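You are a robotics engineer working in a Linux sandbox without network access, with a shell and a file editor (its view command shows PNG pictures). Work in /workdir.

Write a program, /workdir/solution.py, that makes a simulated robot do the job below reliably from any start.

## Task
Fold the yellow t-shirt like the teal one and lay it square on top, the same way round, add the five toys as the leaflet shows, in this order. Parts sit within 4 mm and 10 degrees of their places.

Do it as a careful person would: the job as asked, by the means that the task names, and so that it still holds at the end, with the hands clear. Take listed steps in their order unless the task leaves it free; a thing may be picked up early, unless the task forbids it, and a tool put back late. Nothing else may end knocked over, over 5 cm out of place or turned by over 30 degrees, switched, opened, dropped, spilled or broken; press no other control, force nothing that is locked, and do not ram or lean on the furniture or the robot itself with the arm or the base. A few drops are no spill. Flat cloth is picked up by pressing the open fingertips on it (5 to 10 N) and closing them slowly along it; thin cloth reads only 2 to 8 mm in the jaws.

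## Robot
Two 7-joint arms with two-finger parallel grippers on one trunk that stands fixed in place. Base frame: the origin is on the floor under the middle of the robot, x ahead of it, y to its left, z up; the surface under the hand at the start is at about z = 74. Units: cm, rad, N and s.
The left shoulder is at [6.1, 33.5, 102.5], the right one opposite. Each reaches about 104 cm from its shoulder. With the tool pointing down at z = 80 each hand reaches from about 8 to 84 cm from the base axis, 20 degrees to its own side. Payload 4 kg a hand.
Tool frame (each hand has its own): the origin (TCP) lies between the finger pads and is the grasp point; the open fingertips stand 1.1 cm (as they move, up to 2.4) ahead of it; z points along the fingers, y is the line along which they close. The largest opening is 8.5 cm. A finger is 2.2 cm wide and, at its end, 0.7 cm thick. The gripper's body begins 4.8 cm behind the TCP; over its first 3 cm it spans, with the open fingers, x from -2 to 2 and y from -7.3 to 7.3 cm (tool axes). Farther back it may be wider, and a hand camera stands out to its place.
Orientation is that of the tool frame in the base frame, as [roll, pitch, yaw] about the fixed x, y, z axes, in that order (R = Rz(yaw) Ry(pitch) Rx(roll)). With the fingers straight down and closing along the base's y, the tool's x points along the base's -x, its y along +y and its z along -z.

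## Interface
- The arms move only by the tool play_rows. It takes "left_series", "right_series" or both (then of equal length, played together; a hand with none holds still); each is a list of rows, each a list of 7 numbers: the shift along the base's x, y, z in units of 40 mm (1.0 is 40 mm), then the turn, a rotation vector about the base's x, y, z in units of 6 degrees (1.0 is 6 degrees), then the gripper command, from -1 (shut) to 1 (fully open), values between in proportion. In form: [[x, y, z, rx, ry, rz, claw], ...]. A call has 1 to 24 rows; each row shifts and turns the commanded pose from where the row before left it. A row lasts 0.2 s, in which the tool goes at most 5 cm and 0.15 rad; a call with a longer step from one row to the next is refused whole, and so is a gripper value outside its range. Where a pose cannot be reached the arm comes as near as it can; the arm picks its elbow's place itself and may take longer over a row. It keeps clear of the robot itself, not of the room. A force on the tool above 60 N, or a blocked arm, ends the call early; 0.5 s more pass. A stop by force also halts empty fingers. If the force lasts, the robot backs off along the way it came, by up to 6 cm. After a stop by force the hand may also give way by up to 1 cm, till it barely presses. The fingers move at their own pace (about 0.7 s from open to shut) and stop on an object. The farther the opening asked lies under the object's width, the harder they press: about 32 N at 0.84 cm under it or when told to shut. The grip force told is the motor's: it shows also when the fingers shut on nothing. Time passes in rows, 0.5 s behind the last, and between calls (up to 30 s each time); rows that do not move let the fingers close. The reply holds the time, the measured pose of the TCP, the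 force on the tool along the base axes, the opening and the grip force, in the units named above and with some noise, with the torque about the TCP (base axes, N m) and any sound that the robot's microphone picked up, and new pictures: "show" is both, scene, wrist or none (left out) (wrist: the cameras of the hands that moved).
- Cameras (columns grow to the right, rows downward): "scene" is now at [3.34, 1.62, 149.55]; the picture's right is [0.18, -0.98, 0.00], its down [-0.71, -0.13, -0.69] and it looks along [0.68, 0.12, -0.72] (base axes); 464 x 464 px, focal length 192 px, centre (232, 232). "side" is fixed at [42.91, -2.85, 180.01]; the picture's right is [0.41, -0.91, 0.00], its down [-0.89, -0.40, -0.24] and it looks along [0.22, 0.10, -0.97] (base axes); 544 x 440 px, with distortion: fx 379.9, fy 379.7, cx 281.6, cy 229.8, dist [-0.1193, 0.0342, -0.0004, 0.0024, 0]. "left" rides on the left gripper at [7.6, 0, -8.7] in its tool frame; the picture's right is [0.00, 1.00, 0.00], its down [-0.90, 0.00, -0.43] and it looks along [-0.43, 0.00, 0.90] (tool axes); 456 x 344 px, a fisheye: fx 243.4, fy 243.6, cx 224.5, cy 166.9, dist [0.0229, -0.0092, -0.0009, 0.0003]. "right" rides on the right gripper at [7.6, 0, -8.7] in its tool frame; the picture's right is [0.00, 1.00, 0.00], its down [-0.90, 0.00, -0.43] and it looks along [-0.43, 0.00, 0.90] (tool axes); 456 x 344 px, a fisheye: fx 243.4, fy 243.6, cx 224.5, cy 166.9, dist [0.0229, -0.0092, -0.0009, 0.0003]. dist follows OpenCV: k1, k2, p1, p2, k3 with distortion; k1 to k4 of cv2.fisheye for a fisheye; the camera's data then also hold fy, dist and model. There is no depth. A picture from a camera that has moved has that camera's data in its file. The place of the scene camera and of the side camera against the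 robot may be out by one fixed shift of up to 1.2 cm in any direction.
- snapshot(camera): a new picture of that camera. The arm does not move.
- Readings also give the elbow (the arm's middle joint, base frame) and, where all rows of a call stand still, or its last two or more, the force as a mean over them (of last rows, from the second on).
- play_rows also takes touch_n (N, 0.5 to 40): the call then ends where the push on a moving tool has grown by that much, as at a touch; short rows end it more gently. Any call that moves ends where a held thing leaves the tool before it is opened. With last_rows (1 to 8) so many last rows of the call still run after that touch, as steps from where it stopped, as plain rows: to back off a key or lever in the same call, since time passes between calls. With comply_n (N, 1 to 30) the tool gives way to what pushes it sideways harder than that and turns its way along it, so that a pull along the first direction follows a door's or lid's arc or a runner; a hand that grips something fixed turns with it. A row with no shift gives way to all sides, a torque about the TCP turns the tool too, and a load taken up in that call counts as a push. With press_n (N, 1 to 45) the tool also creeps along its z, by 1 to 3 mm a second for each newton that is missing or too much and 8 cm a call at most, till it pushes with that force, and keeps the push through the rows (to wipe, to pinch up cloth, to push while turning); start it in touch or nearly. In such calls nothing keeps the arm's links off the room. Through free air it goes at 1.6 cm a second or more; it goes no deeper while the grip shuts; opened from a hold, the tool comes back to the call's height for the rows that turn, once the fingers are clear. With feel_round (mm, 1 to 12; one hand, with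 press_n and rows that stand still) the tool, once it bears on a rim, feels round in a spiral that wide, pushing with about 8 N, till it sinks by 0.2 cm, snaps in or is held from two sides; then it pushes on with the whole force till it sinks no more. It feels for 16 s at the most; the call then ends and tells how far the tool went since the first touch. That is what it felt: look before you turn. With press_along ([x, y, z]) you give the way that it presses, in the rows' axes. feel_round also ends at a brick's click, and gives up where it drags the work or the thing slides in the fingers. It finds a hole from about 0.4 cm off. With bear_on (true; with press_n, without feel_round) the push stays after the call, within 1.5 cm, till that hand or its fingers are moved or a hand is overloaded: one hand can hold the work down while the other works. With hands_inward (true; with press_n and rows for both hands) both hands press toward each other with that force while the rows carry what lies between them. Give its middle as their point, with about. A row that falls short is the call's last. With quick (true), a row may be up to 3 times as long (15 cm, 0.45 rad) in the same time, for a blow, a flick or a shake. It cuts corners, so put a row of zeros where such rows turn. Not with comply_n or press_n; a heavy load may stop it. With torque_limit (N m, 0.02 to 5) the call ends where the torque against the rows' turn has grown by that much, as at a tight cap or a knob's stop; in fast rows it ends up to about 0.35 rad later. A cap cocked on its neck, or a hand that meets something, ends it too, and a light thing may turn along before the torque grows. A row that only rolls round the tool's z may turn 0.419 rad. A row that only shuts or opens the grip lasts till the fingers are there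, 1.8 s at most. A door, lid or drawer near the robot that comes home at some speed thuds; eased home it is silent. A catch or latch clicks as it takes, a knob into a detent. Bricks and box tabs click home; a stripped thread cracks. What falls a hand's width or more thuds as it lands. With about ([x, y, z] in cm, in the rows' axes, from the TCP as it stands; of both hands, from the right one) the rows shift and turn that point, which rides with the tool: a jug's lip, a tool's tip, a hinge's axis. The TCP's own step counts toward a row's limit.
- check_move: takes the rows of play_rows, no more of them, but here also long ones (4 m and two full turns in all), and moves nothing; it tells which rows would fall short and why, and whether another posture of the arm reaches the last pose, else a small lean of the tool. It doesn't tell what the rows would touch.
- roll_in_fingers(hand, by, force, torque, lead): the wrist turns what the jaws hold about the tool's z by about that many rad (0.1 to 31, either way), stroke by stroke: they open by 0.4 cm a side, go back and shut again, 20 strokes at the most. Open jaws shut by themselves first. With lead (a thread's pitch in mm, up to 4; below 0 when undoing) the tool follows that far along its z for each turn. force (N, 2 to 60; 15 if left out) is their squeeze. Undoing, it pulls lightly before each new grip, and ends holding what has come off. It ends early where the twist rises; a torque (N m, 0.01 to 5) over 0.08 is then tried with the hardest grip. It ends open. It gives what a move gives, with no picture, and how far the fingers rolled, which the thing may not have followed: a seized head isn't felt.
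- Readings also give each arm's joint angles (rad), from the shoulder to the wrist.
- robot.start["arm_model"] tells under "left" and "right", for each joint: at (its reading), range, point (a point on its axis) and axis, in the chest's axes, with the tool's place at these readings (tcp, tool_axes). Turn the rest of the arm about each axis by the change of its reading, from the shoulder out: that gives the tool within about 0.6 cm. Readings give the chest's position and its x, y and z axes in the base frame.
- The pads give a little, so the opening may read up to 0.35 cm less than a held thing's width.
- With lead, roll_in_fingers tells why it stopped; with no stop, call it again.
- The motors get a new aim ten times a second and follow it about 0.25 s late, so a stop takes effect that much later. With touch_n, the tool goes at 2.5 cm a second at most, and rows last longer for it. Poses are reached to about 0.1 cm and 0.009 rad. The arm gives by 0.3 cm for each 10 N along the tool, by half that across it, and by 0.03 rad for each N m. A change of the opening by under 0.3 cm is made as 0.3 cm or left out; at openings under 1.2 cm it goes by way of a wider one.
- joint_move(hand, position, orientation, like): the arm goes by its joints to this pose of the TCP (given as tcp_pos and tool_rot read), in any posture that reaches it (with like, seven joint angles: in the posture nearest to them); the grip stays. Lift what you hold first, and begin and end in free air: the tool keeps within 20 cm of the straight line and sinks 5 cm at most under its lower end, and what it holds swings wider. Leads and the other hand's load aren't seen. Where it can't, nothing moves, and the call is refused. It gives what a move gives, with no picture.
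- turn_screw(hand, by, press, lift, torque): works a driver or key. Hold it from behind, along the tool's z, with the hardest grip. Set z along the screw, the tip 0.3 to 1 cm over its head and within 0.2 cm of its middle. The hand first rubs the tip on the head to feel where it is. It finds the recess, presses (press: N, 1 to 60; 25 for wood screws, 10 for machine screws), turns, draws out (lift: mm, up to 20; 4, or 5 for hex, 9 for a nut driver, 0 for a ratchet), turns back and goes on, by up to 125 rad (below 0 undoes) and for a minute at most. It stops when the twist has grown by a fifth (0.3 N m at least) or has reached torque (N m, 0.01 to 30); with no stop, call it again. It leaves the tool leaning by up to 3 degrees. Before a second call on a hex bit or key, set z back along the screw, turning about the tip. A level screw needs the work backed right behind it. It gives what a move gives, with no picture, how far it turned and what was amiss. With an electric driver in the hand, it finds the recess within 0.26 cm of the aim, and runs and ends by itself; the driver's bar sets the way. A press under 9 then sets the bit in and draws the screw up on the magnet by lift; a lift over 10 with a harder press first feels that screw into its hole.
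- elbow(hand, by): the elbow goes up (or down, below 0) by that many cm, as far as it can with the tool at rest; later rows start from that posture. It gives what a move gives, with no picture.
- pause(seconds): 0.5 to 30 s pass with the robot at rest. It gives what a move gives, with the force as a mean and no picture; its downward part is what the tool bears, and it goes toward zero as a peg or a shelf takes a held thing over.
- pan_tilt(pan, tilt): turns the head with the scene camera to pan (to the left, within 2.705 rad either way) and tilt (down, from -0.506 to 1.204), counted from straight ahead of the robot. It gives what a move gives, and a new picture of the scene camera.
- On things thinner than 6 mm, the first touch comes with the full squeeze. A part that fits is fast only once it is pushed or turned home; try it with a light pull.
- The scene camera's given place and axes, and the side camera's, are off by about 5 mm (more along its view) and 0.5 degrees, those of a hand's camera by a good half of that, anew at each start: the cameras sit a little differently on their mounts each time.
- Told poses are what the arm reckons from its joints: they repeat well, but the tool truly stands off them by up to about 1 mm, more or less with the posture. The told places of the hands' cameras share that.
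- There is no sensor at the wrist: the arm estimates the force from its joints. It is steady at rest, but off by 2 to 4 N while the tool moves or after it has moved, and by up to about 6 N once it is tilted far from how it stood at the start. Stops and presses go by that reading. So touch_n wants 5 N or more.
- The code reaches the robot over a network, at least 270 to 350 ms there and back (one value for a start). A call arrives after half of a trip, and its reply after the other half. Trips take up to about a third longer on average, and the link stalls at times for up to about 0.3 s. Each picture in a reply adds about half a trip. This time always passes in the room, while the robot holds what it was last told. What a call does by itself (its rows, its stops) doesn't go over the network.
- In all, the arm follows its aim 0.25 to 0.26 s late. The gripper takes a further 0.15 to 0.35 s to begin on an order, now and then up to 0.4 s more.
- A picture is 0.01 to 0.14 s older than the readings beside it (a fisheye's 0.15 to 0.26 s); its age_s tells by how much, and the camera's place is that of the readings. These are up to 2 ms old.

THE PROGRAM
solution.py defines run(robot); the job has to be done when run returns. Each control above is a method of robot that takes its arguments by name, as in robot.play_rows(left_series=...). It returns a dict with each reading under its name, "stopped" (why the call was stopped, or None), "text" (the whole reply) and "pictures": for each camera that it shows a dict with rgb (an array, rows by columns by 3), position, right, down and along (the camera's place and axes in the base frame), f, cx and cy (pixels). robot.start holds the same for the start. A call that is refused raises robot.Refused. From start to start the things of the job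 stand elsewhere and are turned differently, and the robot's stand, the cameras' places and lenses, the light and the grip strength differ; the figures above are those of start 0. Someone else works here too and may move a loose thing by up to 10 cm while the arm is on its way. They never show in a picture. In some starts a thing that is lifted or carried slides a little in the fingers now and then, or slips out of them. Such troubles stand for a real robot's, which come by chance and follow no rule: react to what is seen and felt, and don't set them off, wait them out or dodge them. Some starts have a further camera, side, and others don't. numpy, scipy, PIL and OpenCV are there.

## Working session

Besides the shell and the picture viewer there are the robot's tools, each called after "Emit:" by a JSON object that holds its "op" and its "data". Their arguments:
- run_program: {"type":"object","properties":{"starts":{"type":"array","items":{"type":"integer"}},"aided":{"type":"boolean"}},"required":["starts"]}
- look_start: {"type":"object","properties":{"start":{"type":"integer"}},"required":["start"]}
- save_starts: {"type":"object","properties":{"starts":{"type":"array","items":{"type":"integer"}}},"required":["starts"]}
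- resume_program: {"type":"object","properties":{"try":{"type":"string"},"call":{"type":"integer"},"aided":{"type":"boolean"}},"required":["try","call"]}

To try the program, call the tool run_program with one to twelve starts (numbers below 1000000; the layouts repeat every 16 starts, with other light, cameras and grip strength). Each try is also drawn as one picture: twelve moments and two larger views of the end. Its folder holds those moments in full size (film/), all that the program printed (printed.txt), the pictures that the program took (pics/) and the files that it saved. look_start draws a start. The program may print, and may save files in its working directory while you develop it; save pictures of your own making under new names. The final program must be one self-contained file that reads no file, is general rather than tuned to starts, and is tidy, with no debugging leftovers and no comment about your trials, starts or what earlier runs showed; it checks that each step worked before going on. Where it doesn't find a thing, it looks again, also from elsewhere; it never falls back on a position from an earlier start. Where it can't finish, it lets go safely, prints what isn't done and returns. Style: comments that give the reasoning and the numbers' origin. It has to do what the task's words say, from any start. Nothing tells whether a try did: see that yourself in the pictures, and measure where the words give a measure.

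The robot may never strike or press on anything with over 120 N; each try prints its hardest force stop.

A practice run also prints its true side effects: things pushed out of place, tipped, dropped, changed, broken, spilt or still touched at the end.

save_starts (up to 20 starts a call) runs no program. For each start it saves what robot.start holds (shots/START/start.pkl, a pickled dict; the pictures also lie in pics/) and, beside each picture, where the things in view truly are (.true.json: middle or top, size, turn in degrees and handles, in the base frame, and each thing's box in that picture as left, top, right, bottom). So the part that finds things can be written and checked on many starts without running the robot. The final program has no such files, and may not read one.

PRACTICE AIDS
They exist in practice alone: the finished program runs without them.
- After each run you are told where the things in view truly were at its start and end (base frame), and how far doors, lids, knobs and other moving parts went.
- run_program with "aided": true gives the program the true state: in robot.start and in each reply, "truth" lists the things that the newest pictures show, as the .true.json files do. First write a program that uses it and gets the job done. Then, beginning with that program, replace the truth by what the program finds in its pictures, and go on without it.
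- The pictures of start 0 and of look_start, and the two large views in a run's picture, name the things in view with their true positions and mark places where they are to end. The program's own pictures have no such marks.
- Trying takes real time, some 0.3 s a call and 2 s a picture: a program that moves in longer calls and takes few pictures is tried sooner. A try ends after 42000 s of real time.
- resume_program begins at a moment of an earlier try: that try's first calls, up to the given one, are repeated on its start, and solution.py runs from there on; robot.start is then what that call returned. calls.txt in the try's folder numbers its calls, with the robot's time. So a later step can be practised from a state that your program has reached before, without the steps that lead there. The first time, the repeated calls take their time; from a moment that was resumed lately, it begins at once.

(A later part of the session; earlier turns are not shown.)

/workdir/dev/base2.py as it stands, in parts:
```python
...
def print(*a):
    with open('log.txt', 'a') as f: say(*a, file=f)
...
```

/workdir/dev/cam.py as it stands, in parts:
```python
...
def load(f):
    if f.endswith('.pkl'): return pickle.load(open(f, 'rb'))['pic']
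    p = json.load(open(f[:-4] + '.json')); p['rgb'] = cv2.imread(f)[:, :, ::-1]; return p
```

Emit:
{"op": "run_program", "data": {"starts": [0,11,13,9], "aided": true}}

```text
start 0: the program ran to its end; ended at 53 s after 30 calls; force stops 0; side effects: none; picture: runs/007_start0/film.png
truly, at the start (base frame, cm): yellow t-shirt middle [77.9, 41.2, 74.2], its own corners (two of the hem, then the upper outer ends) [[54.2, 25.4, 74.2], [55.4, 58.7, 74.2], [90.2, 66.0, 74.3], [88.5, 15.6, 74.3]], the middle of its top edge [98.1, 40.5, 74.2], 100% lying open; bubble bottle middle [62.8, -26.8, 78.6], turned 46.0 degrees; kaleidoscope middle [76.6, -32.7, 79.2], turned 96.0 degrees; dough tub middle [51.0, -34.8, 77.3], turned 103.0 degrees; sidewalk chalk middle [72.3, -27.2, 78.5], turned -17.0 degrees; bead tube middle [64.9, -35.9, 77.9], turned -39.0 degrees; folded teal t-shirt middle [64.9, -2.3, 75.4], turned -90.0 degrees; gift tray middle [65.0, -5.5, 75.8], turned -90.0 degrees
truly, at the end (base frame, cm): yellow t-shirt middle [77.9, 41.2, 74.2], its own corners (two of the hem, then the upper outer ends) [[54.2, 25.4, 74.2], [55.4, 58.7, 74.2], [90.2, 66.0, 74.3], [88.5, 15.6, 74.3]], the middle of its top edge [98.1, 40.5, 74.2], 100% lying open; bubble bottle middle [62.8, -26.8, 78.6], turned 46.0 degrees; kaleidoscope middle [76.6, -32.7, 79.2], turned 96.0 degrees; dough tub middle [51.0, -34.8, 77.3], turned 103.0 degrees; sidewalk chalk middle [72.3, -27.2, 78.5], turned -17.0 degrees; bead tube middle [64.9, -35.9, 77.9], turned -39.0 degrees; folded teal t-shirt middle [64.9, -2.3, 75.4], turned -90.0 degrees
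[65.  -5.5] 45/60:1 45/45:1 45/30:1 45/15:1 55/60:1 55/45:1 55/30:1 55/15:1 62/60:1 62/45:1 62/30:1 62/15:1

start 11: the program ran to its end; ended at 54 s after 30 calls; force stops 0; side effects: none; picture: runs/007_start11/film.png
truly, at the start (base frame, cm): yellow t-shirt middle [75.4, 28.4, 74.2], its own corners (two of the hem, then the upper outer ends) [[51.4, 13.0, 74.2], [53.1, 46.2, 74.2], [88.2, 53.0, 74.3], [85.6, 2.6, 74.3]], the middle of its top edge [95.7, 27.3, 74.2], 100% lying open; bubble bottle middle [51.1, -45.7, 78.6], turned -57.0 degrees; kaleidoscope middle [71.0, -46.6, 79.2], turned 56.0 degrees; dough tub middle [60.4, -43.6, 77.3], turned -53.0 degrees; sidewalk chalk middle [50.8, -52.1, 78.5], turned -1.0 degrees; bead tube middle [67.7, -55.6, 77.9], turned 83.0 degrees; folded teal t-shirt middle [64.9, -17.3, 75.4], turned -90.0 degrees; gift tray middle [65.0, -20.5, 75.8], turned -90.0 degrees
truly, at the end (base frame, cm): yellow t-shirt middle [75.4, 28.4, 74.2], its own corners (two of the hem, then the upper outer ends) [[51.4, 13.0, 74.2], [53.1, 46.2, 74.2], [88.2, 53.0, 74.3], [85.6, 2.6, 74.3]], the middle of its top edge [95.7, 27.3, 74.2], 100% lying open; bubble bottle middle [51.1, -45.7, 78.6], turned -57.0 degrees; kaleidoscope middle [71.0, -46.6, 79.2], turned 56.0 degrees; dough tub middle [60.4, -43.6, 77.3], turned -53.0 degrees; sidewalk chalk middle [50.8, -52.1, 78.5], turned -1.0 degrees; bead tube middle [67.7, -55.6, 77.9], turned 83.0 degrees; folded teal t-shirt middle [64.9, -17.3, 75.4], turned -90.0 degrees
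[ 65.  -20.5] 45/60:1 45/45:1 45/30:1 45/15:1 55/60:1 55/45:1 55/30:1 55/15:1 62/60:1 62/45:1 62/30:1 62/15:1

start 13: the program ran to its end; ended at 58 s after 31 calls; force stops 0; side effects: none; picture: runs/007_start13/film.png
truly, at the start (base frame, cm): yellow t-shirt middle [59.9, 46.6, 74.2], its own corners (two of the hem, then the upper outer ends) [[37.0, 29.6, 74.2], [36.5, 62.9, 74.2], [71.0, 72.0, 74.3], [71.7, 21.6, 74.3]], the middle of its top edge [80.2, 46.9, 74.2], 100% lying open; bubble bottle middle [72.1, -35.1, 78.6], turned -16.0 degrees; kaleidoscope middle [52.8, -26.3, 79.2], turned -175.0 degrees; dough tub middle [38.7, -28.2, 77.3], turned -15.0 degrees; sidewalk chalk middle [35.4, -34.0, 78.5], turned 68.0 degrees; bead tube middle [59.8, -30.8, 77.9], turned 9.0 degrees; folded teal t-shirt middle [49.9, 2.7, 75.4], turned -90.0 degrees; gift tray middle [50.0, -0.5, 75.8], turned -90.0 degrees; gift tray leaflet middle [82.0, -7.7, 87.3], turned -108.0 degrees
truly, at the end (base frame, cm): yellow t-shirt middle [59.9, 46.6, 74.2], its own corners (two of the hem, then the upper outer ends) [[37.0, 29.6, 74.2], [36.5, 62.9, 74.2], [71.0, 72.0, 74.3], [71.7, 21.6, 74.3]], the middle of its top edge [80.2, 46.9, 74.2], 100% lying open; bubble bottle middle [72.1, -35.1, 78.6], turned -16.0 degrees; kaleidoscope middle [52.8, -26.3, 79.2], turned -175.0 degrees; dough tub middle [38.7, -28.2, 77.3], turned -15.0 degrees; sidewalk chalk middle [35.4, -34.0, 78.5], turned 68.0 degrees; bead tube middle [59.8, -30.8, 77.9], turned 9.0 degrees; folded teal t-shirt middle [49.9, 2.7, 75.4], turned -90.0 degrees
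[50.  -0.5] 45/60:1 45/45:1 45/30:1 45/15:1 55/60:1 55/45:1 55/30:1 55/15:1 62/60:1 62/45:1 62/30:1 62/15:0

start 9: the program ran to its end; ended at 50 s after 30 calls; force stops 0; side effects: none; picture: runs/007_start9/film.png
truly, at the start (base frame, cm): yellow t-shirt middle [73.8, 36.0, 74.2], its own corners (two of the hem, then the upper outer ends) [[50.2, 20.0, 74.2], [51.1, 53.3, 74.2], [86.0, 60.9, 74.3], [84.5, 10.5, 74.3]], the middle of its top edge [94.1, 35.4, 74.2], 100% lying open; bubble bottle middle [50.0, -30.4, 78.6], turned 4.0 degrees; kaleidoscope middle [59.1, -33.3, 79.2], turned 80.0 degrees; dough tub middle [64.9, -41.5, 77.3], turned -106.0 degrees; sidewalk chalk middle [72.1, -37.7, 78.5], turned -121.0 degrees; bead tube middle [79.3, -43.6, 77.9], turned -14.0 degrees; folded teal t-shirt middle [59.9, -7.3, 75.4], turned -90.0 degrees; gift tray middle [60.0, -10.5, 75.8], turned -90.0 degrees
truly, at the end (base frame, cm): yellow t-shirt middle [73.8, 36.0, 74.2], its own corners (two of the hem, then the upper outer ends) [[50.2, 20.0, 74.2], [51.1, 53.3, 74.2], [86.0, 60.9, 74.3], [84.5, 10.5, 74.3]], the middle of its top edge [94.1, 35.4, 74.2], 100% lying open; bubble bottle middle [50.0, -30.4, 78.6], turned 4.0 degrees; kaleidoscope middle [59.1, -33.3, 79.2], turned 80.0 degrees; dough tub middle [64.9, -41.5, 77.3], turned -106.0 degrees; sidewalk chalk middle [72.1, -37.7, 78.5], turned -121.0 degrees; bead tube middle [79.3, -43.6, 77.9], turned -14.0 degrees; folded teal t-shirt middle [59.9, -7.3, 75.4], turned -90.0 degrees
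[ 60.  -10.5] 45/60:1 45/45:1 45/30:1 45/15:1 55/60:1 55/45:1 55/30:1 55/15:1 62/60:1 62/45:1 62/30:1 62/15:1
```

```bash
cd /workdir; cut -c1-600 runs/007_start13/log.txt | head -24; grep -c short runs/007_*/log.txt
```

```text
tray [50.  -0.5 75.8]
base t=16.6 real=62 
     l [80.9 41.4 77. ] F [-0.7, -0.9, 0.1] op 4.03 0.2 q [-0.1  1.1 -0.   1.  -0.   0.8  0.1] elb [ 43.  39. 123.]
     r [43.  41.5 77.1] F [-2.3, -0.9, -0.6] op 4.0 0.1 q [ 0.7  1.2 -0.6  1.3 -0.3 -0.2  1. ] elb [ 36.  -8. 118.]
45 60 True 'every row is in reach' {'stopped': None, 'every row is in reach': '', 'truth': [{'name': 'yellow t-shirt', 'centre': [59.9, 46.6, 74.2], 'corners': [[36.5, 62.9, 74.2], [37.0, 29.6, 74.2], [71.7, 21.6, 74.3], [71.0, 72.0, 74.3]], 'top_z': 74.8, 'own_corners': [[37.0, 29.6, 74.2], [36.5, 62.9, 74.2], [71.0, 72.0, 74.3], [71.7, 21.6, 74.3]], 'lies_open': 1.0, 'neck': [80.2, 46.9, 74.2]}, {'name': 'bubble bottle', 'centre': [72.1, -35.1, 78.6], 'size': [3.2, 3.2, 9.2], 'yaw': -16.0, 'tilt': 0, 'foot_top_z': [74.0, 83.2]}, {'name': 'kaleidoscope', 'centre': [52.8, -26.3, 79.2], 'size':
45 45 True 'every row is in reach' 
45 30 True 'every row is in reach' 
45 15 True 'every row is in reach' 
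55 60 True 'every row is in reach' 
55 45 True 'every row is in reach' 
55 30 True 'every row is in reach' 
55 15 True 'every row is in reach' 
62 60 True 'every row is in reach' 
62 45 True 'every row is in reach' 
62 30 True 'every row is in reach' 
  !! short right 0.0 3.1 [43.  41.5 77. ] ["right hand out of reach, approached as far as the arm can: row 2 (row 2: the arm would meet the robot's body; short by 0.1 cm and 0.052 rad)", "right joints allow a turn about the tool's z of: [3.142, -1.92]"]
62 15 False "right hand would fall short: row 1 (row 1: the arm would meet the robot's body; short by 0.1 cm and 0.052 rad; no clear posture reaches the last pose from here; it does with the tool turned by [0.122, 0.035, 0.227] rad about the base axes)" 
 t=54.9 real=214 
     l [80.9 41.4 77.1] F [0.4, -0.2, 1.2] op 4.03 0.0 q [-0.1  1.1 -0.   1.  -0.   0.8  0.1] elb [ 42.  39. 123.]
     r [43.  41.5 77. ] F [-1.4, 1.4, -0.2] op 4.0 0.1 q [ 1.4  1.3 -0.1  0.9 -1.6 -1.   1.1] elb [ 15.   7. 112.]
runs/007_start0/log.txt:0
runs/007_start11/log.txt:0
runs/007_start13/log.txt:2
runs/007_start9/log.txt:0
```

View /workdir/runs/007_start13/film.png

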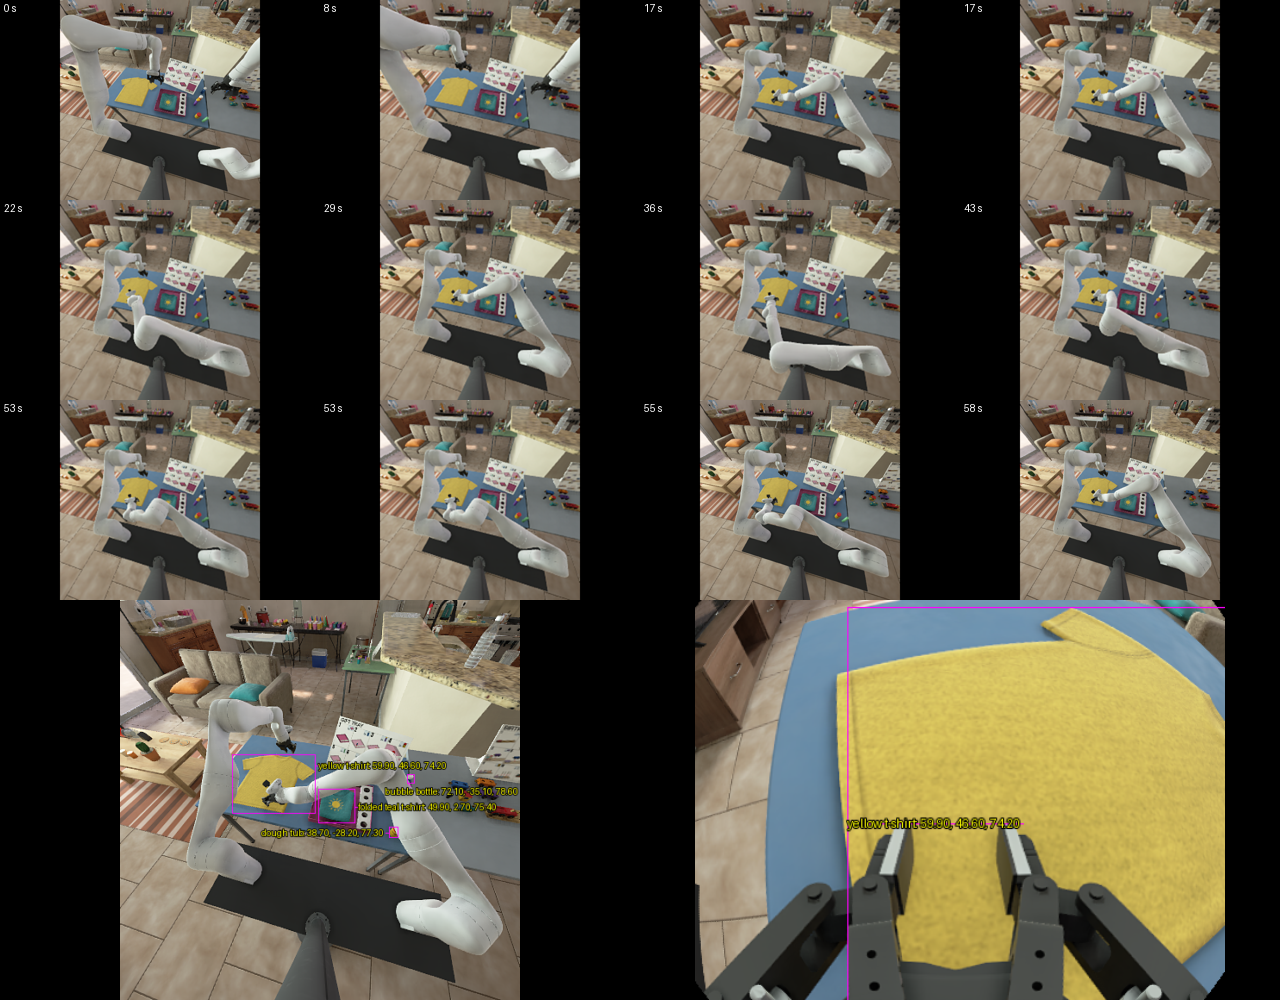

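```bash
cd /workdir
mkdir -p dev/src; cat > dev/src/a_base.py <<'E'
"""Fold the yellow t-shirt onto the teal one in the gift tray, then seat the five toys in the tray's block.

Lengths are cm and angles degrees, in the base frame. Sizes of things were measured on the things themselves;
where they lie is always taken from pictures.
"""
from collections import namedtuple

import cv2
import numpy as np
from scipy import ndimage, optimize
from scipy.spatial.transform import Rotation

TABLE = 74.0
UP = np.array([0.0, 0.0, 1.0])
HANDS = ('left', 'right')


class Failed(Exception):
    """A step did not work and cannot be made good."""


# ---------------------------------------------------------------- geometry

def turned(axis, degrees):
    return Rotation.from_euler(axis, degrees, degrees=True).as_matrix()


def tool(heading, lean):
    """Fingers down, hand camera on the side of the heading, fingertips leaning towards the heading."""
    return turned('z', heading) @ turned('y', -lean) @ np.diag([1.0, -1.0, -1.0])


def unit(vector):
    return vector / (np.linalg.norm(vector, axis=-1, keepdims=True) + 1e-9)


class Frame:
    """Axes on the table top: u along the yaw, v to the left of it, h up."""

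    def __init__(self, origin, yaw=0.0):
        self.origin = np.array([origin[0], origin[1], TABLE])
        self.yaw = float(yaw)
        self.axes = turned('z', yaw)

    def __call__(self, u, v, h=0.0):
        return self.origin + np.stack(np.broadcast_arrays(u, v, h), axis=-1) @ self.axes.T

    def local(self, point):
        return (np.asarray(point) - self.origin) @ self.axes

    def gap_to(self, other):
        """How far the worse of two points 20 cm apart lies from its twin in the other frame."""
        return max(np.linalg.norm(self(u, 0) - other(u, 0)) for u in (-10, 10))


# ---------------------------------------------------------------- cameras

class Picture:
    """A picture with the model of the camera that took it."""

    def __init__(self, data):
        self.rgb = np.float32(data['rgb']) / 255
        self.hsv = cv2.cvtColor(cv2.GaussianBlur(self.rgb, (0, 0), 0.7), cv2.COLOR_RGB2HSV)
        self.position = np.array(data['position'], float)
        self.axes = np.array([data['right'], data['down'], data['along']], float).T
        self.focal = np.array([data['f'], data.get('fy', data['f'])])
        self.centre = np.array([data['cx'], data['cy']]) - 0.5      # array indices count from a pixel's middle
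        self.fisheye = data['dist'] if data.get('model') == 'fisheye' else None

    def bent(self, angle):
        """Distance from the picture's centre, in focal lengths, of a ray at this angle to the optical axis."""
        if self.fisheye is None:
            return np.tan(np.minimum(angle, 1.5))
        return angle * (1 + sum(k * np.minimum(angle, 1.4) ** (2 * i + 2) for i, k in enumerate(self.fisheye)))

    def project(self, points):
        seen = (np.asarray(points) - self.position) @ self.axes
        across = np.linalg.norm(seen[..., :2], axis=-1, keepdims=True) + 1e-9
        return self.centre + self.focal * seen[..., :2] / across * self.bent(np.arctan2(across, seen[..., 2:]))

    def meet(self, pixel, z):
        """Where the ray of a pixel meets the level z."""
        offset = (np.asarray(pixel, float) - self.centre) / self.focal
        angles = np.linspace(0, 1.4, 200)
        angle = np.interp(np.linalg.norm(offset), self.bent(angles), angles)
        ray = self.axes @ np.append(unit(offset) * np.sin(angle), np.cos(angle))
        return self.position + ray * (z - self.position[2]) / min(ray[2], -0.05)

    def colour(self, name):
        """Per pixel, from 0 to 1: how surely it has this colour."""
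        hue, spread, least, most, darkest = COLOURS[name]
        h, s, v = cv2.split(self.hsv)
        off = np.abs((h - hue + 180) % 360 - 180)
        ramps = ((spread - off) / 6, (s - least) / 0.1, (most - s) / 0.1, (v - darkest) / 0.08)
        return np.clip(np.min(ramps, axis=0) + 0.5, 0, 1)


# Hue, its spread, least and most saturation, least brightness. Light changes brightness a lot but hue by under
# 10 degrees, so the bounds lie midway between neighbouring colours.
COLOURS = {
    'yellow': (52, 14, 0.30, 2.0, 0.15),
    'orange': (26, 12, 0.55, 2.0, 0.15),
    'red': (358, 12, 0.58, 2.0, 0.20),
    'pink': (326, 21, 0.30, 2.0, 0.08),
    'purple': (264, 22, 0.30, 2.0, 0.12),
    'blue': (212, 16, 0.68, 2.0, 0.15),
    'table': (214, 22, 0.27, 0.68, 0.10),
    'teal': (180, 17, 0.30, 2.0, 0.15),
    'green': (132, 28, 0.22, 2.0, 0.20),
    'white': (0, 360, -1.0, 0.20, 0.48),
}


def sample(image, pixels):
    """The image between its pixels; 0 outside it."""
    pixels = np.float32(pixels)
    flat = pixels.reshape(-1, pixels.shape[-2], 2)
    values = cv2.remap(image, flat[..., 0], flat[..., 1], cv2.INTER_LINEAR)
    return values.reshape(pixels.shape[:-1] + image.shape[2:])


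class Plan:
    """A view from straight above of a level piece of a frame: rows run along u, columns along v."""

    def __init__(self, frame, u_range, v_range, h, cell):
        self.frame, self.cell = frame, cell
        self.u, self.v = np.arange(*u_range, cell), np.arange(*v_range, cell)
        self.points = frame(self.u[:, None], self.v[None, :], h)

    def of(self, picture, image):
        return sample(image, picture.project(self.points))

    def evidence(self, pictures, pro, contra):
        """From +1 (shows a colour of pro) to -1 (one of contra); 0 where hidden by something else or out of view."""
        total = sum(self.of(p, sum(map(p.colour, pro)) - sum(map(p.colour, contra))) for p in pictures)
        return np.clip(total, -1, 1)

    def fit(self, evidence, outline, yaws):
        """The frame in which an outline covers the most evidence, and the mean evidence under it (1 at best)."""
        size = int(np.linalg.norm(outline, axis=1).max() / self.cell) + 2

        def stencil(yaw):
            corners = outline @ turned('z', yaw)[:2, :2].T / self.cell + size
            mask = np.zeros((2 * size + 1, 2 * size + 1), np.float32)
            return cv2.fillPoly(mask, [np.int32(corners[:, ::-1] * 16)], 1.0, shift=4)

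        def best_place(yaw):
            score = cv2.filter2D(evidence, -1, stencil(yaw), borderType=cv2.BORDER_CONSTANT)
            return score.max(), *np.unravel_index(score.argmax(), score.shape), yaw

        inside = np.argwhere(stencil(0) > 0) - size
        smooth = cv2.GaussianBlur(evidence, (0, 0), 1.0)

        def mean_under(pose, image=smooth):
            cells = inside @ turned('z', pose[2])[:2, :2].T + pose[:2]
            return ndimage.map_coordinates(image, cells.T, order=1).mean()

        start = np.array(max(map(best_place, yaws))[1:], float)
        simplex = np.vstack([start, start + np.eye(3)])
        row, column, yaw = pose = optimize.minimize(lambda pose: -mean_under(pose), start, method='Nelder-Mead',
                                                    options={'initial_simplex': simplex, 'xatol': 0.05}).x
        origin = self.frame(self.u[0] + row * self.cell, self.v[0] + column * self.cell)
        return Frame(origin, self.frame.yaw + yaw), mean_under(pose, evidence)


def mirrored(left_half):
    """A closed outline from the (u, v) corners of its left half."""
    half = np.array(left_half, float)
    return np.vstack([half, half[::-1] * [1, -1]])


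def largest_patch(mask):
    labels, count = ndimage.label(mask)
    if count == 0:
        return mask
    return ndimage.binary_fill_holes(labels == 1 + np.bincount(labels.ravel())[1:].argmax())


# ---------------------------------------------------------------- arms

Goal = namedtuple('Goal', 'at turn gap', defaults=(None, None, None))      # place, orientation, opening; None keeps it

OPEN = 8.5
SHOULDERS = {'left': np.array([6.1, 33.5, 102.5]), 'right': np.array([6.1, -33.5, 102.5])}
WRIST = np.array([0, 0, -31.0])         # in the tool frame, from the arm model
WRIST_REACH = 71.0                      # the stretched arm spans 73.5; stay clear of that
CAMERA = np.array([7.6, 0, -8.7])
CAMERA_AXIS = unit(np.array([-0.43, 0, 0.90]))
TCP = np.zeros(3)
FINGERTIP = np.array([-1.1, 0, 2.4])    # the corner of the shut fingers that a leaning tool holds cloth with


def least_lean(hand, at, heading, lean, point=FINGERTIP):
    """Leaning brings the wrist nearer to the shoulder: the least lean, from this one on, that reaches the place."""
    for lean in range(int(lean), 80):
        if np.linalg.norm(at + tool(heading, lean) @ (WRIST - point) - SHOULDERS[hand]) < WRIST_REACH:
            break
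    return lean


class Arms:
    """Moves in straight legs. A leg is a dict of a Goal per hand, which places self.point of that tool."""

    def __init__(self, robot):
        self.robot, self.now = robot, robot.start
        self.point = FINGERTIP
        self.gap = {hand: self.opening(hand) for hand in HANDS}

    def turn(self, hand):
        return Rotation.from_euler('xyz', self.now[hand + '_tool_rot']).as_matrix()

    def at(self, hand):
        return np.array(self.now[hand + '_tcp_pos']) + self.turn(hand) @ self.point

    def opening(self, hand):
        return self.now[hand + '_opening']

    def rows(self, legs, step, swing):
        """The rows of play_rows for each hand that moves, and where each hand ends."""
        hands = [hand for hand in HANDS if any(hand in leg for leg in legs)]
        here = {hand: Goal(self.at(hand), self.turn(hand), self.gap[hand]) for hand in hands}
        rows = {hand: [] for hand in hands}
        for leg in legs:
            there = {hand: Goal(*(old if new is None else new for old, new in zip(here[hand], leg.get(hand, Goal()))))
                     for hand in hands}
            spin = {hand: Rotation.from_matrix(there[hand].turn @ here[hand].turn.T).as_rotvec() for hand in hands}
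            count = int(np.ceil(max(leg.get('rows', 1),
                                    *(np.linalg.norm(there[hand].at - here[hand].at) / step for hand in hands),
                                    *(np.linalg.norm(spin[hand]) / swing for hand in hands))))
            for hand in hands:
                a, b, parts = here[hand], there[hand], np.linspace(0, 1, count + 1)
                tcp = [a.at + (b.at - a.at) * f - Rotation.from_rotvec(spin[hand] * f).apply(a.turn @ self.point)
                       for f in parts]
                for shift, f in zip(np.diff(tcp, axis=0), parts[1:]):
                    claw = np.clip((a.gap + (b.gap - a.gap) * f) / 4.26 - 1, -1, 1)
                    rows[hand].append([*map(float, shift / 4), *map(float, np.degrees(spin[hand]) / count / 6), float(claw)])
            here = there
        return rows, here

    def can(self, *legs):
        rows, _ = self.rows(legs, step=15, swing=0.6)
        return 'every row is in reach' in self.robot.check_move(**{h + '_series': r for h, r in rows.items()})['text']

    def attempt(self, *legs, step=3.5, **options):
        """Plays the legs, step cm a row at most. True if no call was stopped and the hands arrived."""
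        rows, ends = self.rows(legs, step, swing=0.13)
        for first in range(0, max(map(len, rows.values())), 24):
            series = {hand + '_series': rows[hand][first:first + 24] for hand in rows}
            self.now = self.robot.play_rows(**series, show='none', **options)
            self.gap.update({hand: (series[hand + '_series'][-1][6] + 1) * 4.26 for hand in rows})
            if self.now['stopped']:
                log('  stopped', self.now['stopped'])  # DEV
                return False
        # A press leaves the commanded pose up to 1 cm under the true one, hence the wide margin.
        return all(np.linalg.norm(self.at(hand) - ends[hand].at) < 1.6
                   and Rotation.from_matrix(self.turn(hand) @ ends[hand].turn.T).magnitude() < 0.1 for hand in rows)

    def move(self, *legs, **options):
        if not self.attempt(*legs, **options):
            log('  short', [l for l in self.now['text'].split('\n') if 'row' in l], [{h: np.round(g.at, 1) for h, g in l.items() if h != 'rows' and g.at is not None} for l in legs])  # DEV
            raise Failed(f"a move fell short ({self.now['stopped'] or 'out of reach'})")

    def swing(self, hand, goal, like):
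        """By the joints, into the posture nearest to the given one."""
        self.now = self.robot.joint_move(hand=hand, position=(goal.at - goal.turn @ self.point).tolist(), like=like,
                                         orientation=Rotation.from_matrix(goal.turn).as_euler('xyz').tolist())

    def viewpoint(self, hand, target, distance, heading=0.0, lean=25):
        """The hand's camera aimed at a target. At a lean of 25 it looks straight down; open fingers hide least."""
        sight = CAMERA + distance * CAMERA_AXIS
        turn = tool(heading, least_lean(hand, target, heading, lean, sight))
        return Goal(target + turn @ (self.point - sight), turn, OPEN)

    def picture(self, camera, tag=''):  # DEV
        reply = self.robot.snapshot(camera=camera)  # DEV
        keep(reply, camera, tag)  # DEV
        return Picture(reply['pictures'][camera])  # DEV
    #FINAL def picture(self, camera):
    #FINAL     return Picture(self.robot.snapshot(camera=camera)['pictures'][camera])
E
cat > dev/src/b_seecloth.py <<'E'


# ---------------------------------------------------------------- seeing the shirts

# The flat yellow shirt from the middle of its hem: hem corner, armpit, sleeve's two corners, shoulder, neck.
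SHIRT = mirrored([(0, 16.65), (26, 16.65), (24.8, 20.3), (34, 26), (40.5, 14), (43.6, 7), (45, 5.5), (43.7, 4), (43.3, 0)])
NECK = 43.3
# The teal shirt from its middle: 22.9 by 18.9, with the same shoulders and neck. Its top lies 2.5 over the table.
PILE = mirrored([(-11.45, 9.45), (9.1, 9.45), (10.05, 7), (11.45, 5.5), (10.15, 4), (9.75, 0)])
PILE_TOP = 2.5
WORKSPACE = Frame((0, 0)), (25, 115), (-65, 85)


def find_flat_shirt(pictures, near=None):
    """The frame of the flat shirt (origin: middle of the hem, u to the neck) and how much of it is seen to fit."""
    middle = np.array([NECK / 2, 0])
    if near is None:
        plan = Plan(*WORKSPACE, 0.3, 1.0)
    else:
        plan = Plan(near, (-14, 60), (-40, 40), 0.3, 0.4)
    frame, fit = plan.fit(plan.evidence(pictures, ['yellow'], ['table']), SHIRT - middle, range(-32, 33, 4))
    return Frame(frame(*-middle), frame.yaw), fit


def find_pile(pictures, near=None):
    """The frame of the teal shirt (origin: its middle, u to the neck) and how much of it is seen to fit."""
    if near is None:
        plan = Plan(*WORKSPACE, PILE_TOP - 0.5, 1.0)
    else:
        plan = Plan(near, (-26, 26), (-24, 24), PILE_TOP - 0.5, 0.25)
    return plan.fit(plan.evidence(pictures, ['teal'], ['pink', 'table']), PILE, range(-32, 33, 4))


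class Outline:
    """The outline of the yellow shirt, front up and neck along u, as seen at the height h in a piece of a frame."""

    def __init__(self, picture, frame, u_range, v_range, h):
        plan = Plan(frame, u_range, v_range, h, 0.2)
        mask = largest_patch(plan.of(picture, picture.colour('yellow')) > 0.5)
        self.area = mask.sum() * plan.cell ** 2
        if self.area < 200:         # half of the finished packet
            raise Failed('the yellow shirt is not where it was laid')
        self.front_up = (mask & (plan.of(picture, picture.colour('green')) > 0.5)).sum() * plan.cell ** 2 > 5
        rows, columns = mask.any(axis=1), mask.any(axis=0)
        self.u, self.v = plan.u[rows], plan.v[columns]
        self.right = plan.v[mask.argmax(axis=1)][rows]
        self.left = plan.v[::-1][mask[:, ::-1].argmax(axis=1)][rows]
        self.near = plan.u[mask.argmax(axis=0)][columns]
        self.far = plan.u[::-1][mask[::-1].argmax(axis=0)][columns]
        self.neck = self.find_neck()

    def find_neck(self):
        """The middle of the neck: where the far edge has the shape of the collar with its two points."""
        across = np.linspace(-6.6, 6.6, 67)
        collar = np.interp(np.abs(across), SHIRT[8::-1, 1][:5], SHIRT[8::-1, 0][:5]) - NECK

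        def match(v):
            rest = np.interp(v + across, self.v, self.far, left=-50, right=-50) - collar
            slope, level = np.polyfit(across, rest, 1)
            return np.std(rest - slope * across) + 0.5 * abs(slope) + 0.05 * (self.far.max() - level), level, v

        return np.array(min(map(match, self.v))[1:])

    def side(self, edge, u_from, u_to):
        """A straight line v(u) through a stretch of the left or right edge."""
        part = (self.u > u_from) & (self.u < u_to)
        if part.sum() < 10:
            raise Failed('the yellow shirt is crumpled')
        return np.poly1d(np.polyfit(self.u[part], edge[part], 1))
E
cat > dev/src/z_dev.py <<'E'
import pickle, time  # DEV
_T0 = time.time(); _N = [0]; TRUTH = {}  # DEV
def log(*a):  # DEV
    with open('log.txt', 'a') as f: print(*[np.round(x, 2) if isinstance(x, (float, np.ndarray, np.floating)) else x for x in a], file=f)  # DEV
def keep(reply, camera, tag):  # DEV
    _N[0] += 1; TRUTH.update({t['name']: t for t in reply.get('truth') or []})  # DEV
    pickle.dump({'pic': reply['pictures'][camera], 'truth': reply.get('truth'), 'reply': {k: v for k, v in reply.items() if k != 'pictures'}}, open(f's{_N[0]:03d}_{tag}_{camera}.pkl', 'wb'))  # DEV
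def info(arms, tag):  # DEV
    L = arms.now; log(tag, f"t={L['t']} real={time.time() - _T0:.0f}", *[x for h in HANDS for x in (h[0], np.round(arms.at(h), 1), L[h + '_opening'], L[h + '_grip_force'])])  # DEV
def truth(name, tag=''):  # DEV
    if name in TRUTH: log('   TRUTH', tag, name, {k: v for k, v in TRUTH[name].items() if k not in ('name', 'box', 'corners', 'size')})  # DEV
E
cat > dev/build.py <<'E'
import sys, glob, re
# build.py final|dev out [extra files]
mode, out = sys.argv[1], sys.argv[2]
text = ''.join(open(f).read() for f in sorted(glob.glob('/workdir/dev/src/*.py')) + sys.argv[3:])
lines = []
for l in text.split('\n'):
    if mode == 'final':
        if l.endswith('# DEV'): continue
        l = l.replace('#FINAL ', '')
        l = re.sub(r"(\.picture\([^,()]+), f?'[^']*'\)", r'\1)', l)
    elif '#FINAL' in l: continue
    lines.append(l)
open(out, 'w').write('\n'.join(lines))
E
cat > dev/t_cloth.py <<'E'
import sys,os,glob,re,time; sys.path.insert(0,'dev'); os.system('python dev/build.py dev dev/sol.py')
from sol import *
import json
np.set_printoptions(precision=2,suppress=True)
def tframe(t):
    c=np.array(t['own_corners'])[:,:2]; o=(c[0]+c[1])/2; d=np.array(t['neck'][:2])-o; return Frame(o,np.degrees(np.arctan2(d[1],d[0])))
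for s in range(16):
    D=pickle.load(open(f'shots/{s}/start.pkl','rb')); T={}
    for f in glob.glob(f'shots/{s}/pics/*.true.json'):
        d=json.load(open(f)); d=d if isinstance(d,list) else d.get('things',d)
        for t in d: T[t['name']]=t
    P=[Picture(D['pictures'][k]) for k in ('scene','left','right')]; t0=time.time()
    S,f=find_flat_shirt(P); S2,f2=find_flat_shirt(P[1:2],S); G=tframe(T['yellow t-shirt'])
    A,g=find_pile(P); A2,g2=find_pile(P[1:],A); c=np.array(T['folded teal t-shirt']['centre'])
    print(s,(S.origin-G.origin)[:2],f'{S.yaw-G.yaw:.1f} {f:.2f}',(S2.origin-G.origin)[:2],f'{S2.yaw-G.yaw:.1f} {f2:.2f} | pile',(A.origin-c)[:2],f'{A.yaw:.1f} {g:.2f}',(A2.origin-c)[:2],f'{A2.yaw:.1f} {g2:.2f} {time.time()-t0:.1f}s')
for d in sorted(glob.glob('runs/006_*')):
    D=pickle.load(open(d+'/s01_tray_right.pkl','rb')); T={t['name']:t for t in D['truth']}; c=np.array(T['folded teal t-shirt']['centre'])
    A,g=find_pile([Picture(D['pic'])],Frame(c+[3,-2,0],5)); print(d,(A.origin-c)[:2],f'{A.yaw:.1f} {g:.2f}')
for d in sorted(glob.glob('runs/005_*')):
    for tag in ('s03_flip','s07_tuck'):
        D=pickle.load(open(f'{d}/{tag}_left.pkl','rb')); T={t['name']:t for t in D['truth']}
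        tray = np.array([float(x) for x in re.search(r'tray \[([^\]]*)\]', open(d + '/log.txt').read()).group(1).split()]); F=Frame((max(tray[0]-17,42),tray[1]+22))
        O=Outline(Picture(D['pic']),F,(-8,52),(-10,40),0.7); r=O.side(O.right,5,36)
        print(d[9:],tag,O.front_up,'neck',O.neck,'err',O.neck-F.local(T['yellow t-shirt']['neck'])[:2],f'right {r(3):.1f} {r(38):.1f}')
E
python dev/t_cloth.py
```

```text
0 [ 0.55 -1.05] 2.1 0.90 [0.05 0.54] 0.3 0.72 | pile [-0.89 -0.7 ] 0.0 0.68 [-0.1  -0.39] 0.5 0.58 0.2s
1 [ 0.73 -0.21] 0.4 0.92 [0.14 0.49] 0.4 0.83 | pile [ 0.1 -0.7] 0.0 0.70 [0.11 0.05] -0.0 0.67 0.2s
2 [0.86 0.16] 0.2 0.95 [0.43 0.58] 0.2 0.73 | pile [0.1 0.3] 0.0 0.65 [ 0.35 -0.19] -0.0 0.63 0.2s
3 [0.67 0.63] -0.5 0.94 [0.25 0.2 ] -0.5 0.80 | pile [-0.41 -0.19] 3.3 0.69 [-0.04 -0.6 ] -0.3 0.69 0.2s
4 [ 0.26 -0.14] 0.4 0.92 [-0.19 -0.15] 0.4 0.85 | pile [0.1 0.3] 0.0 0.62 [-0.12  0.03] 0.2 0.60 0.2s
5 [ 0.35 -0.51] -0.2 0.90 [-0.51 -0.14] -0.2 0.61 | pile [ 0.1 -0.7] 0.0 0.68 [-0.4  -0.42] 3.5 0.62 0.2s
6 [0.82 0.82] -0.5 0.92 [ 0.54 -0.05] -0.5 0.78 | pile [0.1 0.3] 0.0 0.64 [ 0.34 -0.2 ] -0.0 0.63 0.2s
7 [-0.02  0.06] 0.2 0.86 [-0.04 -0.74] 0.2 0.62 | pile [-0.9  0.3] 0.0 0.66 [-0.26 -0.22] -1.9 0.65 0.2s
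8 [0.86 0.63] -0.9 0.92 [-0.18 -0.22] -0.3 0.71 | pile [-0.88  0.3 ] -0.0 0.63 [-0.16 -0.45] -0.0 0.66 0.2s
9 [ 0.7  -0.65] 1.6 0.92 [ 0.23 -0.1 ] 0.1 0.72 | pile [ 0.1  -0.69] 0.0 0.54 [ 0.16 -0.41] 3.7 0.32 0.2s
10 [0.47 0.12] 0.1 0.92 [0.02 0.08] 0.1 0.74 | pile [-0.89 -0.68] -0.1 0.65 [-0.18 -0.58] -1.1 0.67 0.2s
11 [0.35 0.57] 0.2 0.94 [ 0.08 -0.24] 0.7 0.82 | pile [-0.9  0.3] 0.0 0.61 [ 0.07 -0.12] 2.3 0.62 0.2s
12 [0.62 1.39] -1.0 0.92 [-0.18 -0.33] 0.4 0.89 | pile [0.1 0.3] 0.0 0.69 [-0.15 -0.45] 0.0 0.63 0.2s
13 [ 0.58 -0.22] -0.9 0.90 [-0.01 -0.4 ] -0.2 0.88 | pile [ 0.1 -0.7] 0.0 0.68 [ 0.09 -0.69] -0.1 0.62 0.2s
14 [-0.47 -0.39] 0.4 0.84 [-0.12 -0.34] 0.4 0.74 | pile [-0.9  0.3] 0.0 0.58 [-0.24 -0.08] 1.1 0.58 0.2s
15 [0.33 0.36] -0.0 0.87 [-0.03 -0.48] -0.0 0.67 | pile [0.1 0.3] 0.0 0.61 [-0.17 -0.49] 2.8 0.63 0.2s
runs/006_start0 [0.61 0.96] -3.8 0.62
runs/006_start1 [-0.03  0.73] -3.0 0.66
runs/006_start13 [0.16 0.73] -3.8 0.61
runs/006_start20 [-0.01  0.52] -3.1 0.55
runs/006_start26 [0.14 0.75] -3.1 0.66
runs/006_start3 [0.38 0.82] -4.0 0.60
runs/006_start8 [0.11 0.86] -3.5 0.62
runs/006_start9 [0.75 0.67] -4.4 0.57
start0 s03_flip True neck [39.45  8.2 ] err [ 0.05 -0.2 ] right 1.4 -1.6
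start0 s07_tuck True neck [41.29  7.  ] err [ 0.09 -0.1 ] right -5.6 -4.2
start11 s03_flip True neck [39.79  8.  ] err [-0.31  0.1 ] right 0.8 1.0
start11 s07_tuck True neck [43.03  7.6 ] err [-0.47  0.2 ] right -5.2 -3.2
start12 s03_flip True neck [41.23  9.6 ] err [-0.17  0.4 ] right 2.0 1.0
start12 s07_tuck True neck [41.84  9.6 ] err [-0.16  0.5 ] right -4.5 -1.6
start2 s03_flip False neck [39.75  8.  ] err [-0.75 -0.5 ] right 1.1 -0.3
start2 s07_tuck False neck [41.13  7.4 ] err [-0.87 -0.6 ] right -4.1 -2.2
start5 s03_flip True neck [41.12  8.4 ] err [ 0.12 -0.3 ] right 0.8 -1.2
start5 s07_tuck False neck [43.27  6.6 ] err [-0.03 -0.2 ] right -6.2 -3.5
start7 s03_flip True neck [38.35  9.4 ] err [-0.35  0.3 ] right 1.5 1.2
start7 s07_tuck True neck [41.18  8.4 ] err [-0.52  0.5 ] right -3.6 -1.4
start8 s03_flip True neck [40.33  9.2 ] err [-0.37 -0.2 ] right 0.8 0.8
start8 s07_tuck True neck [41.91  8.  ] err [-0.49 -0.1 ] right -5.2 -1.8
start9 s03_flip True neck [39.99  8.8 ] err [-0.81 -0.  ] right 1.9 0.7
start9 s07_tuck True neck [41.07  7.8 ] err [-0.63  0.1 ] right -4.3 -1.5
```

```bash
cd /workdir; cat > /tmp/t.py <<'E'
import sys,os,glob,re,time; sys.path.insert(0,'dev')
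from sol import *
ims=[]
for d,f in (('runs/006_start9','s01_tray'),('runs/006_start0','s01_tray'),('runs/006_start9','s02_holesA'),('runs/006_start9','s04_holesC')):
    D=pickle.load(open(f'{d}/{f}_right.pkl','rb')); T={t['name']:t for t in D['truth']}; c=np.array(T['folded teal t-shirt']['centre'])
    p=Picture(D['pic']); pl=Plan(Frame(c),(-17,17),(-21,15),2.0,0.1); im=np.uint8(pl.of(p,p.rgb)*255)[:,:,::-1].copy()
    cv2.polylines(im,[np.int32(((PILE+[17,21])*10)[:,::-1])],True,(0,0,255)); ims.append(im[::-1,::-1])
    print(T['folded teal t-shirt'])
cv2.imwrite('view/a.png',np.hstack(ims))
for d in sorted(glob.glob('runs/005_*')):
    D=pickle.load(open(f'{d}/s07_tuck_left.pkl','rb')); T={t['name']:t for t in D['truth']}; p=Picture(D['pic']); n=np.array(T['yellow t-shirt']['neck'])
    px=p.project(n+np.array([[-x,0,1] for x in range(8,14)])); print(np.round(np.median(sample(p.hsv,px),0),2), np.round(np.median(sample(p.hsv,px+[0,70]),0),2), np.round(np.median(p.hsv[60:100,100:140],(0,1)),2))
E
python /tmp/t.py
```

```text
{'name': 'folded teal t-shirt', 'centre': [59.9, -7.3, 75.4], 'size': [18.9, 22.9, 2.1], 'yaw': -90.0, 'tilt': 0, 'foot_top_z': [74.4, 76.5]}
{'name': 'folded teal t-shirt', 'centre': [64.9, -2.3, 75.4], 'size': [18.9, 22.9, 2.1], 'yaw': -90.0, 'tilt': 0, 'foot_top_z': [74.4, 76.5]}
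{'name': 'folded teal t-shirt', 'centre': [59.9, -7.3, 75.4], 'size': [18.9, 22.9, 2.1], 'yaw': -90.0, 'tilt': 0, 'foot_top_z': [74.4, 76.5]}
{'name': 'folded teal t-shirt', 'centre': [59.9, -7.3, 75.4], 'size': [18.9, 22.9, 2.1], 'yaw': -90.0, 'tilt': 0, 'foot_top_z': [74.4, 76.5]}
[99.69  0.44  0.54] [45.02  0.65  0.65] [207.44   0.35   0.6 ]
[77.04  0.44  0.64] [44.89  0.62  0.57] [210.29   0.42   0.6 ]
[101.39   0.45   0.39] [49.48  0.6   0.61] [209.67   0.44   0.61]
[50.09  0.6   0.54] [47.59  0.66  0.59] [202.85   0.34   0.43]
[77.2   0.5   0.44] [46.87  0.65  0.6 ] [209.23   0.37   0.54]
[124.56   0.39   0.51] [49.18  0.57  0.57] [209.62   0.46   0.58]
[60.8   0.45  0.94] [44.87  0.61  0.8 ] [208.93   0.38   0.79]
[112.97   0.33   0.48] [46.02  0.59  0.53] [217.27   0.46   0.6 ]
```

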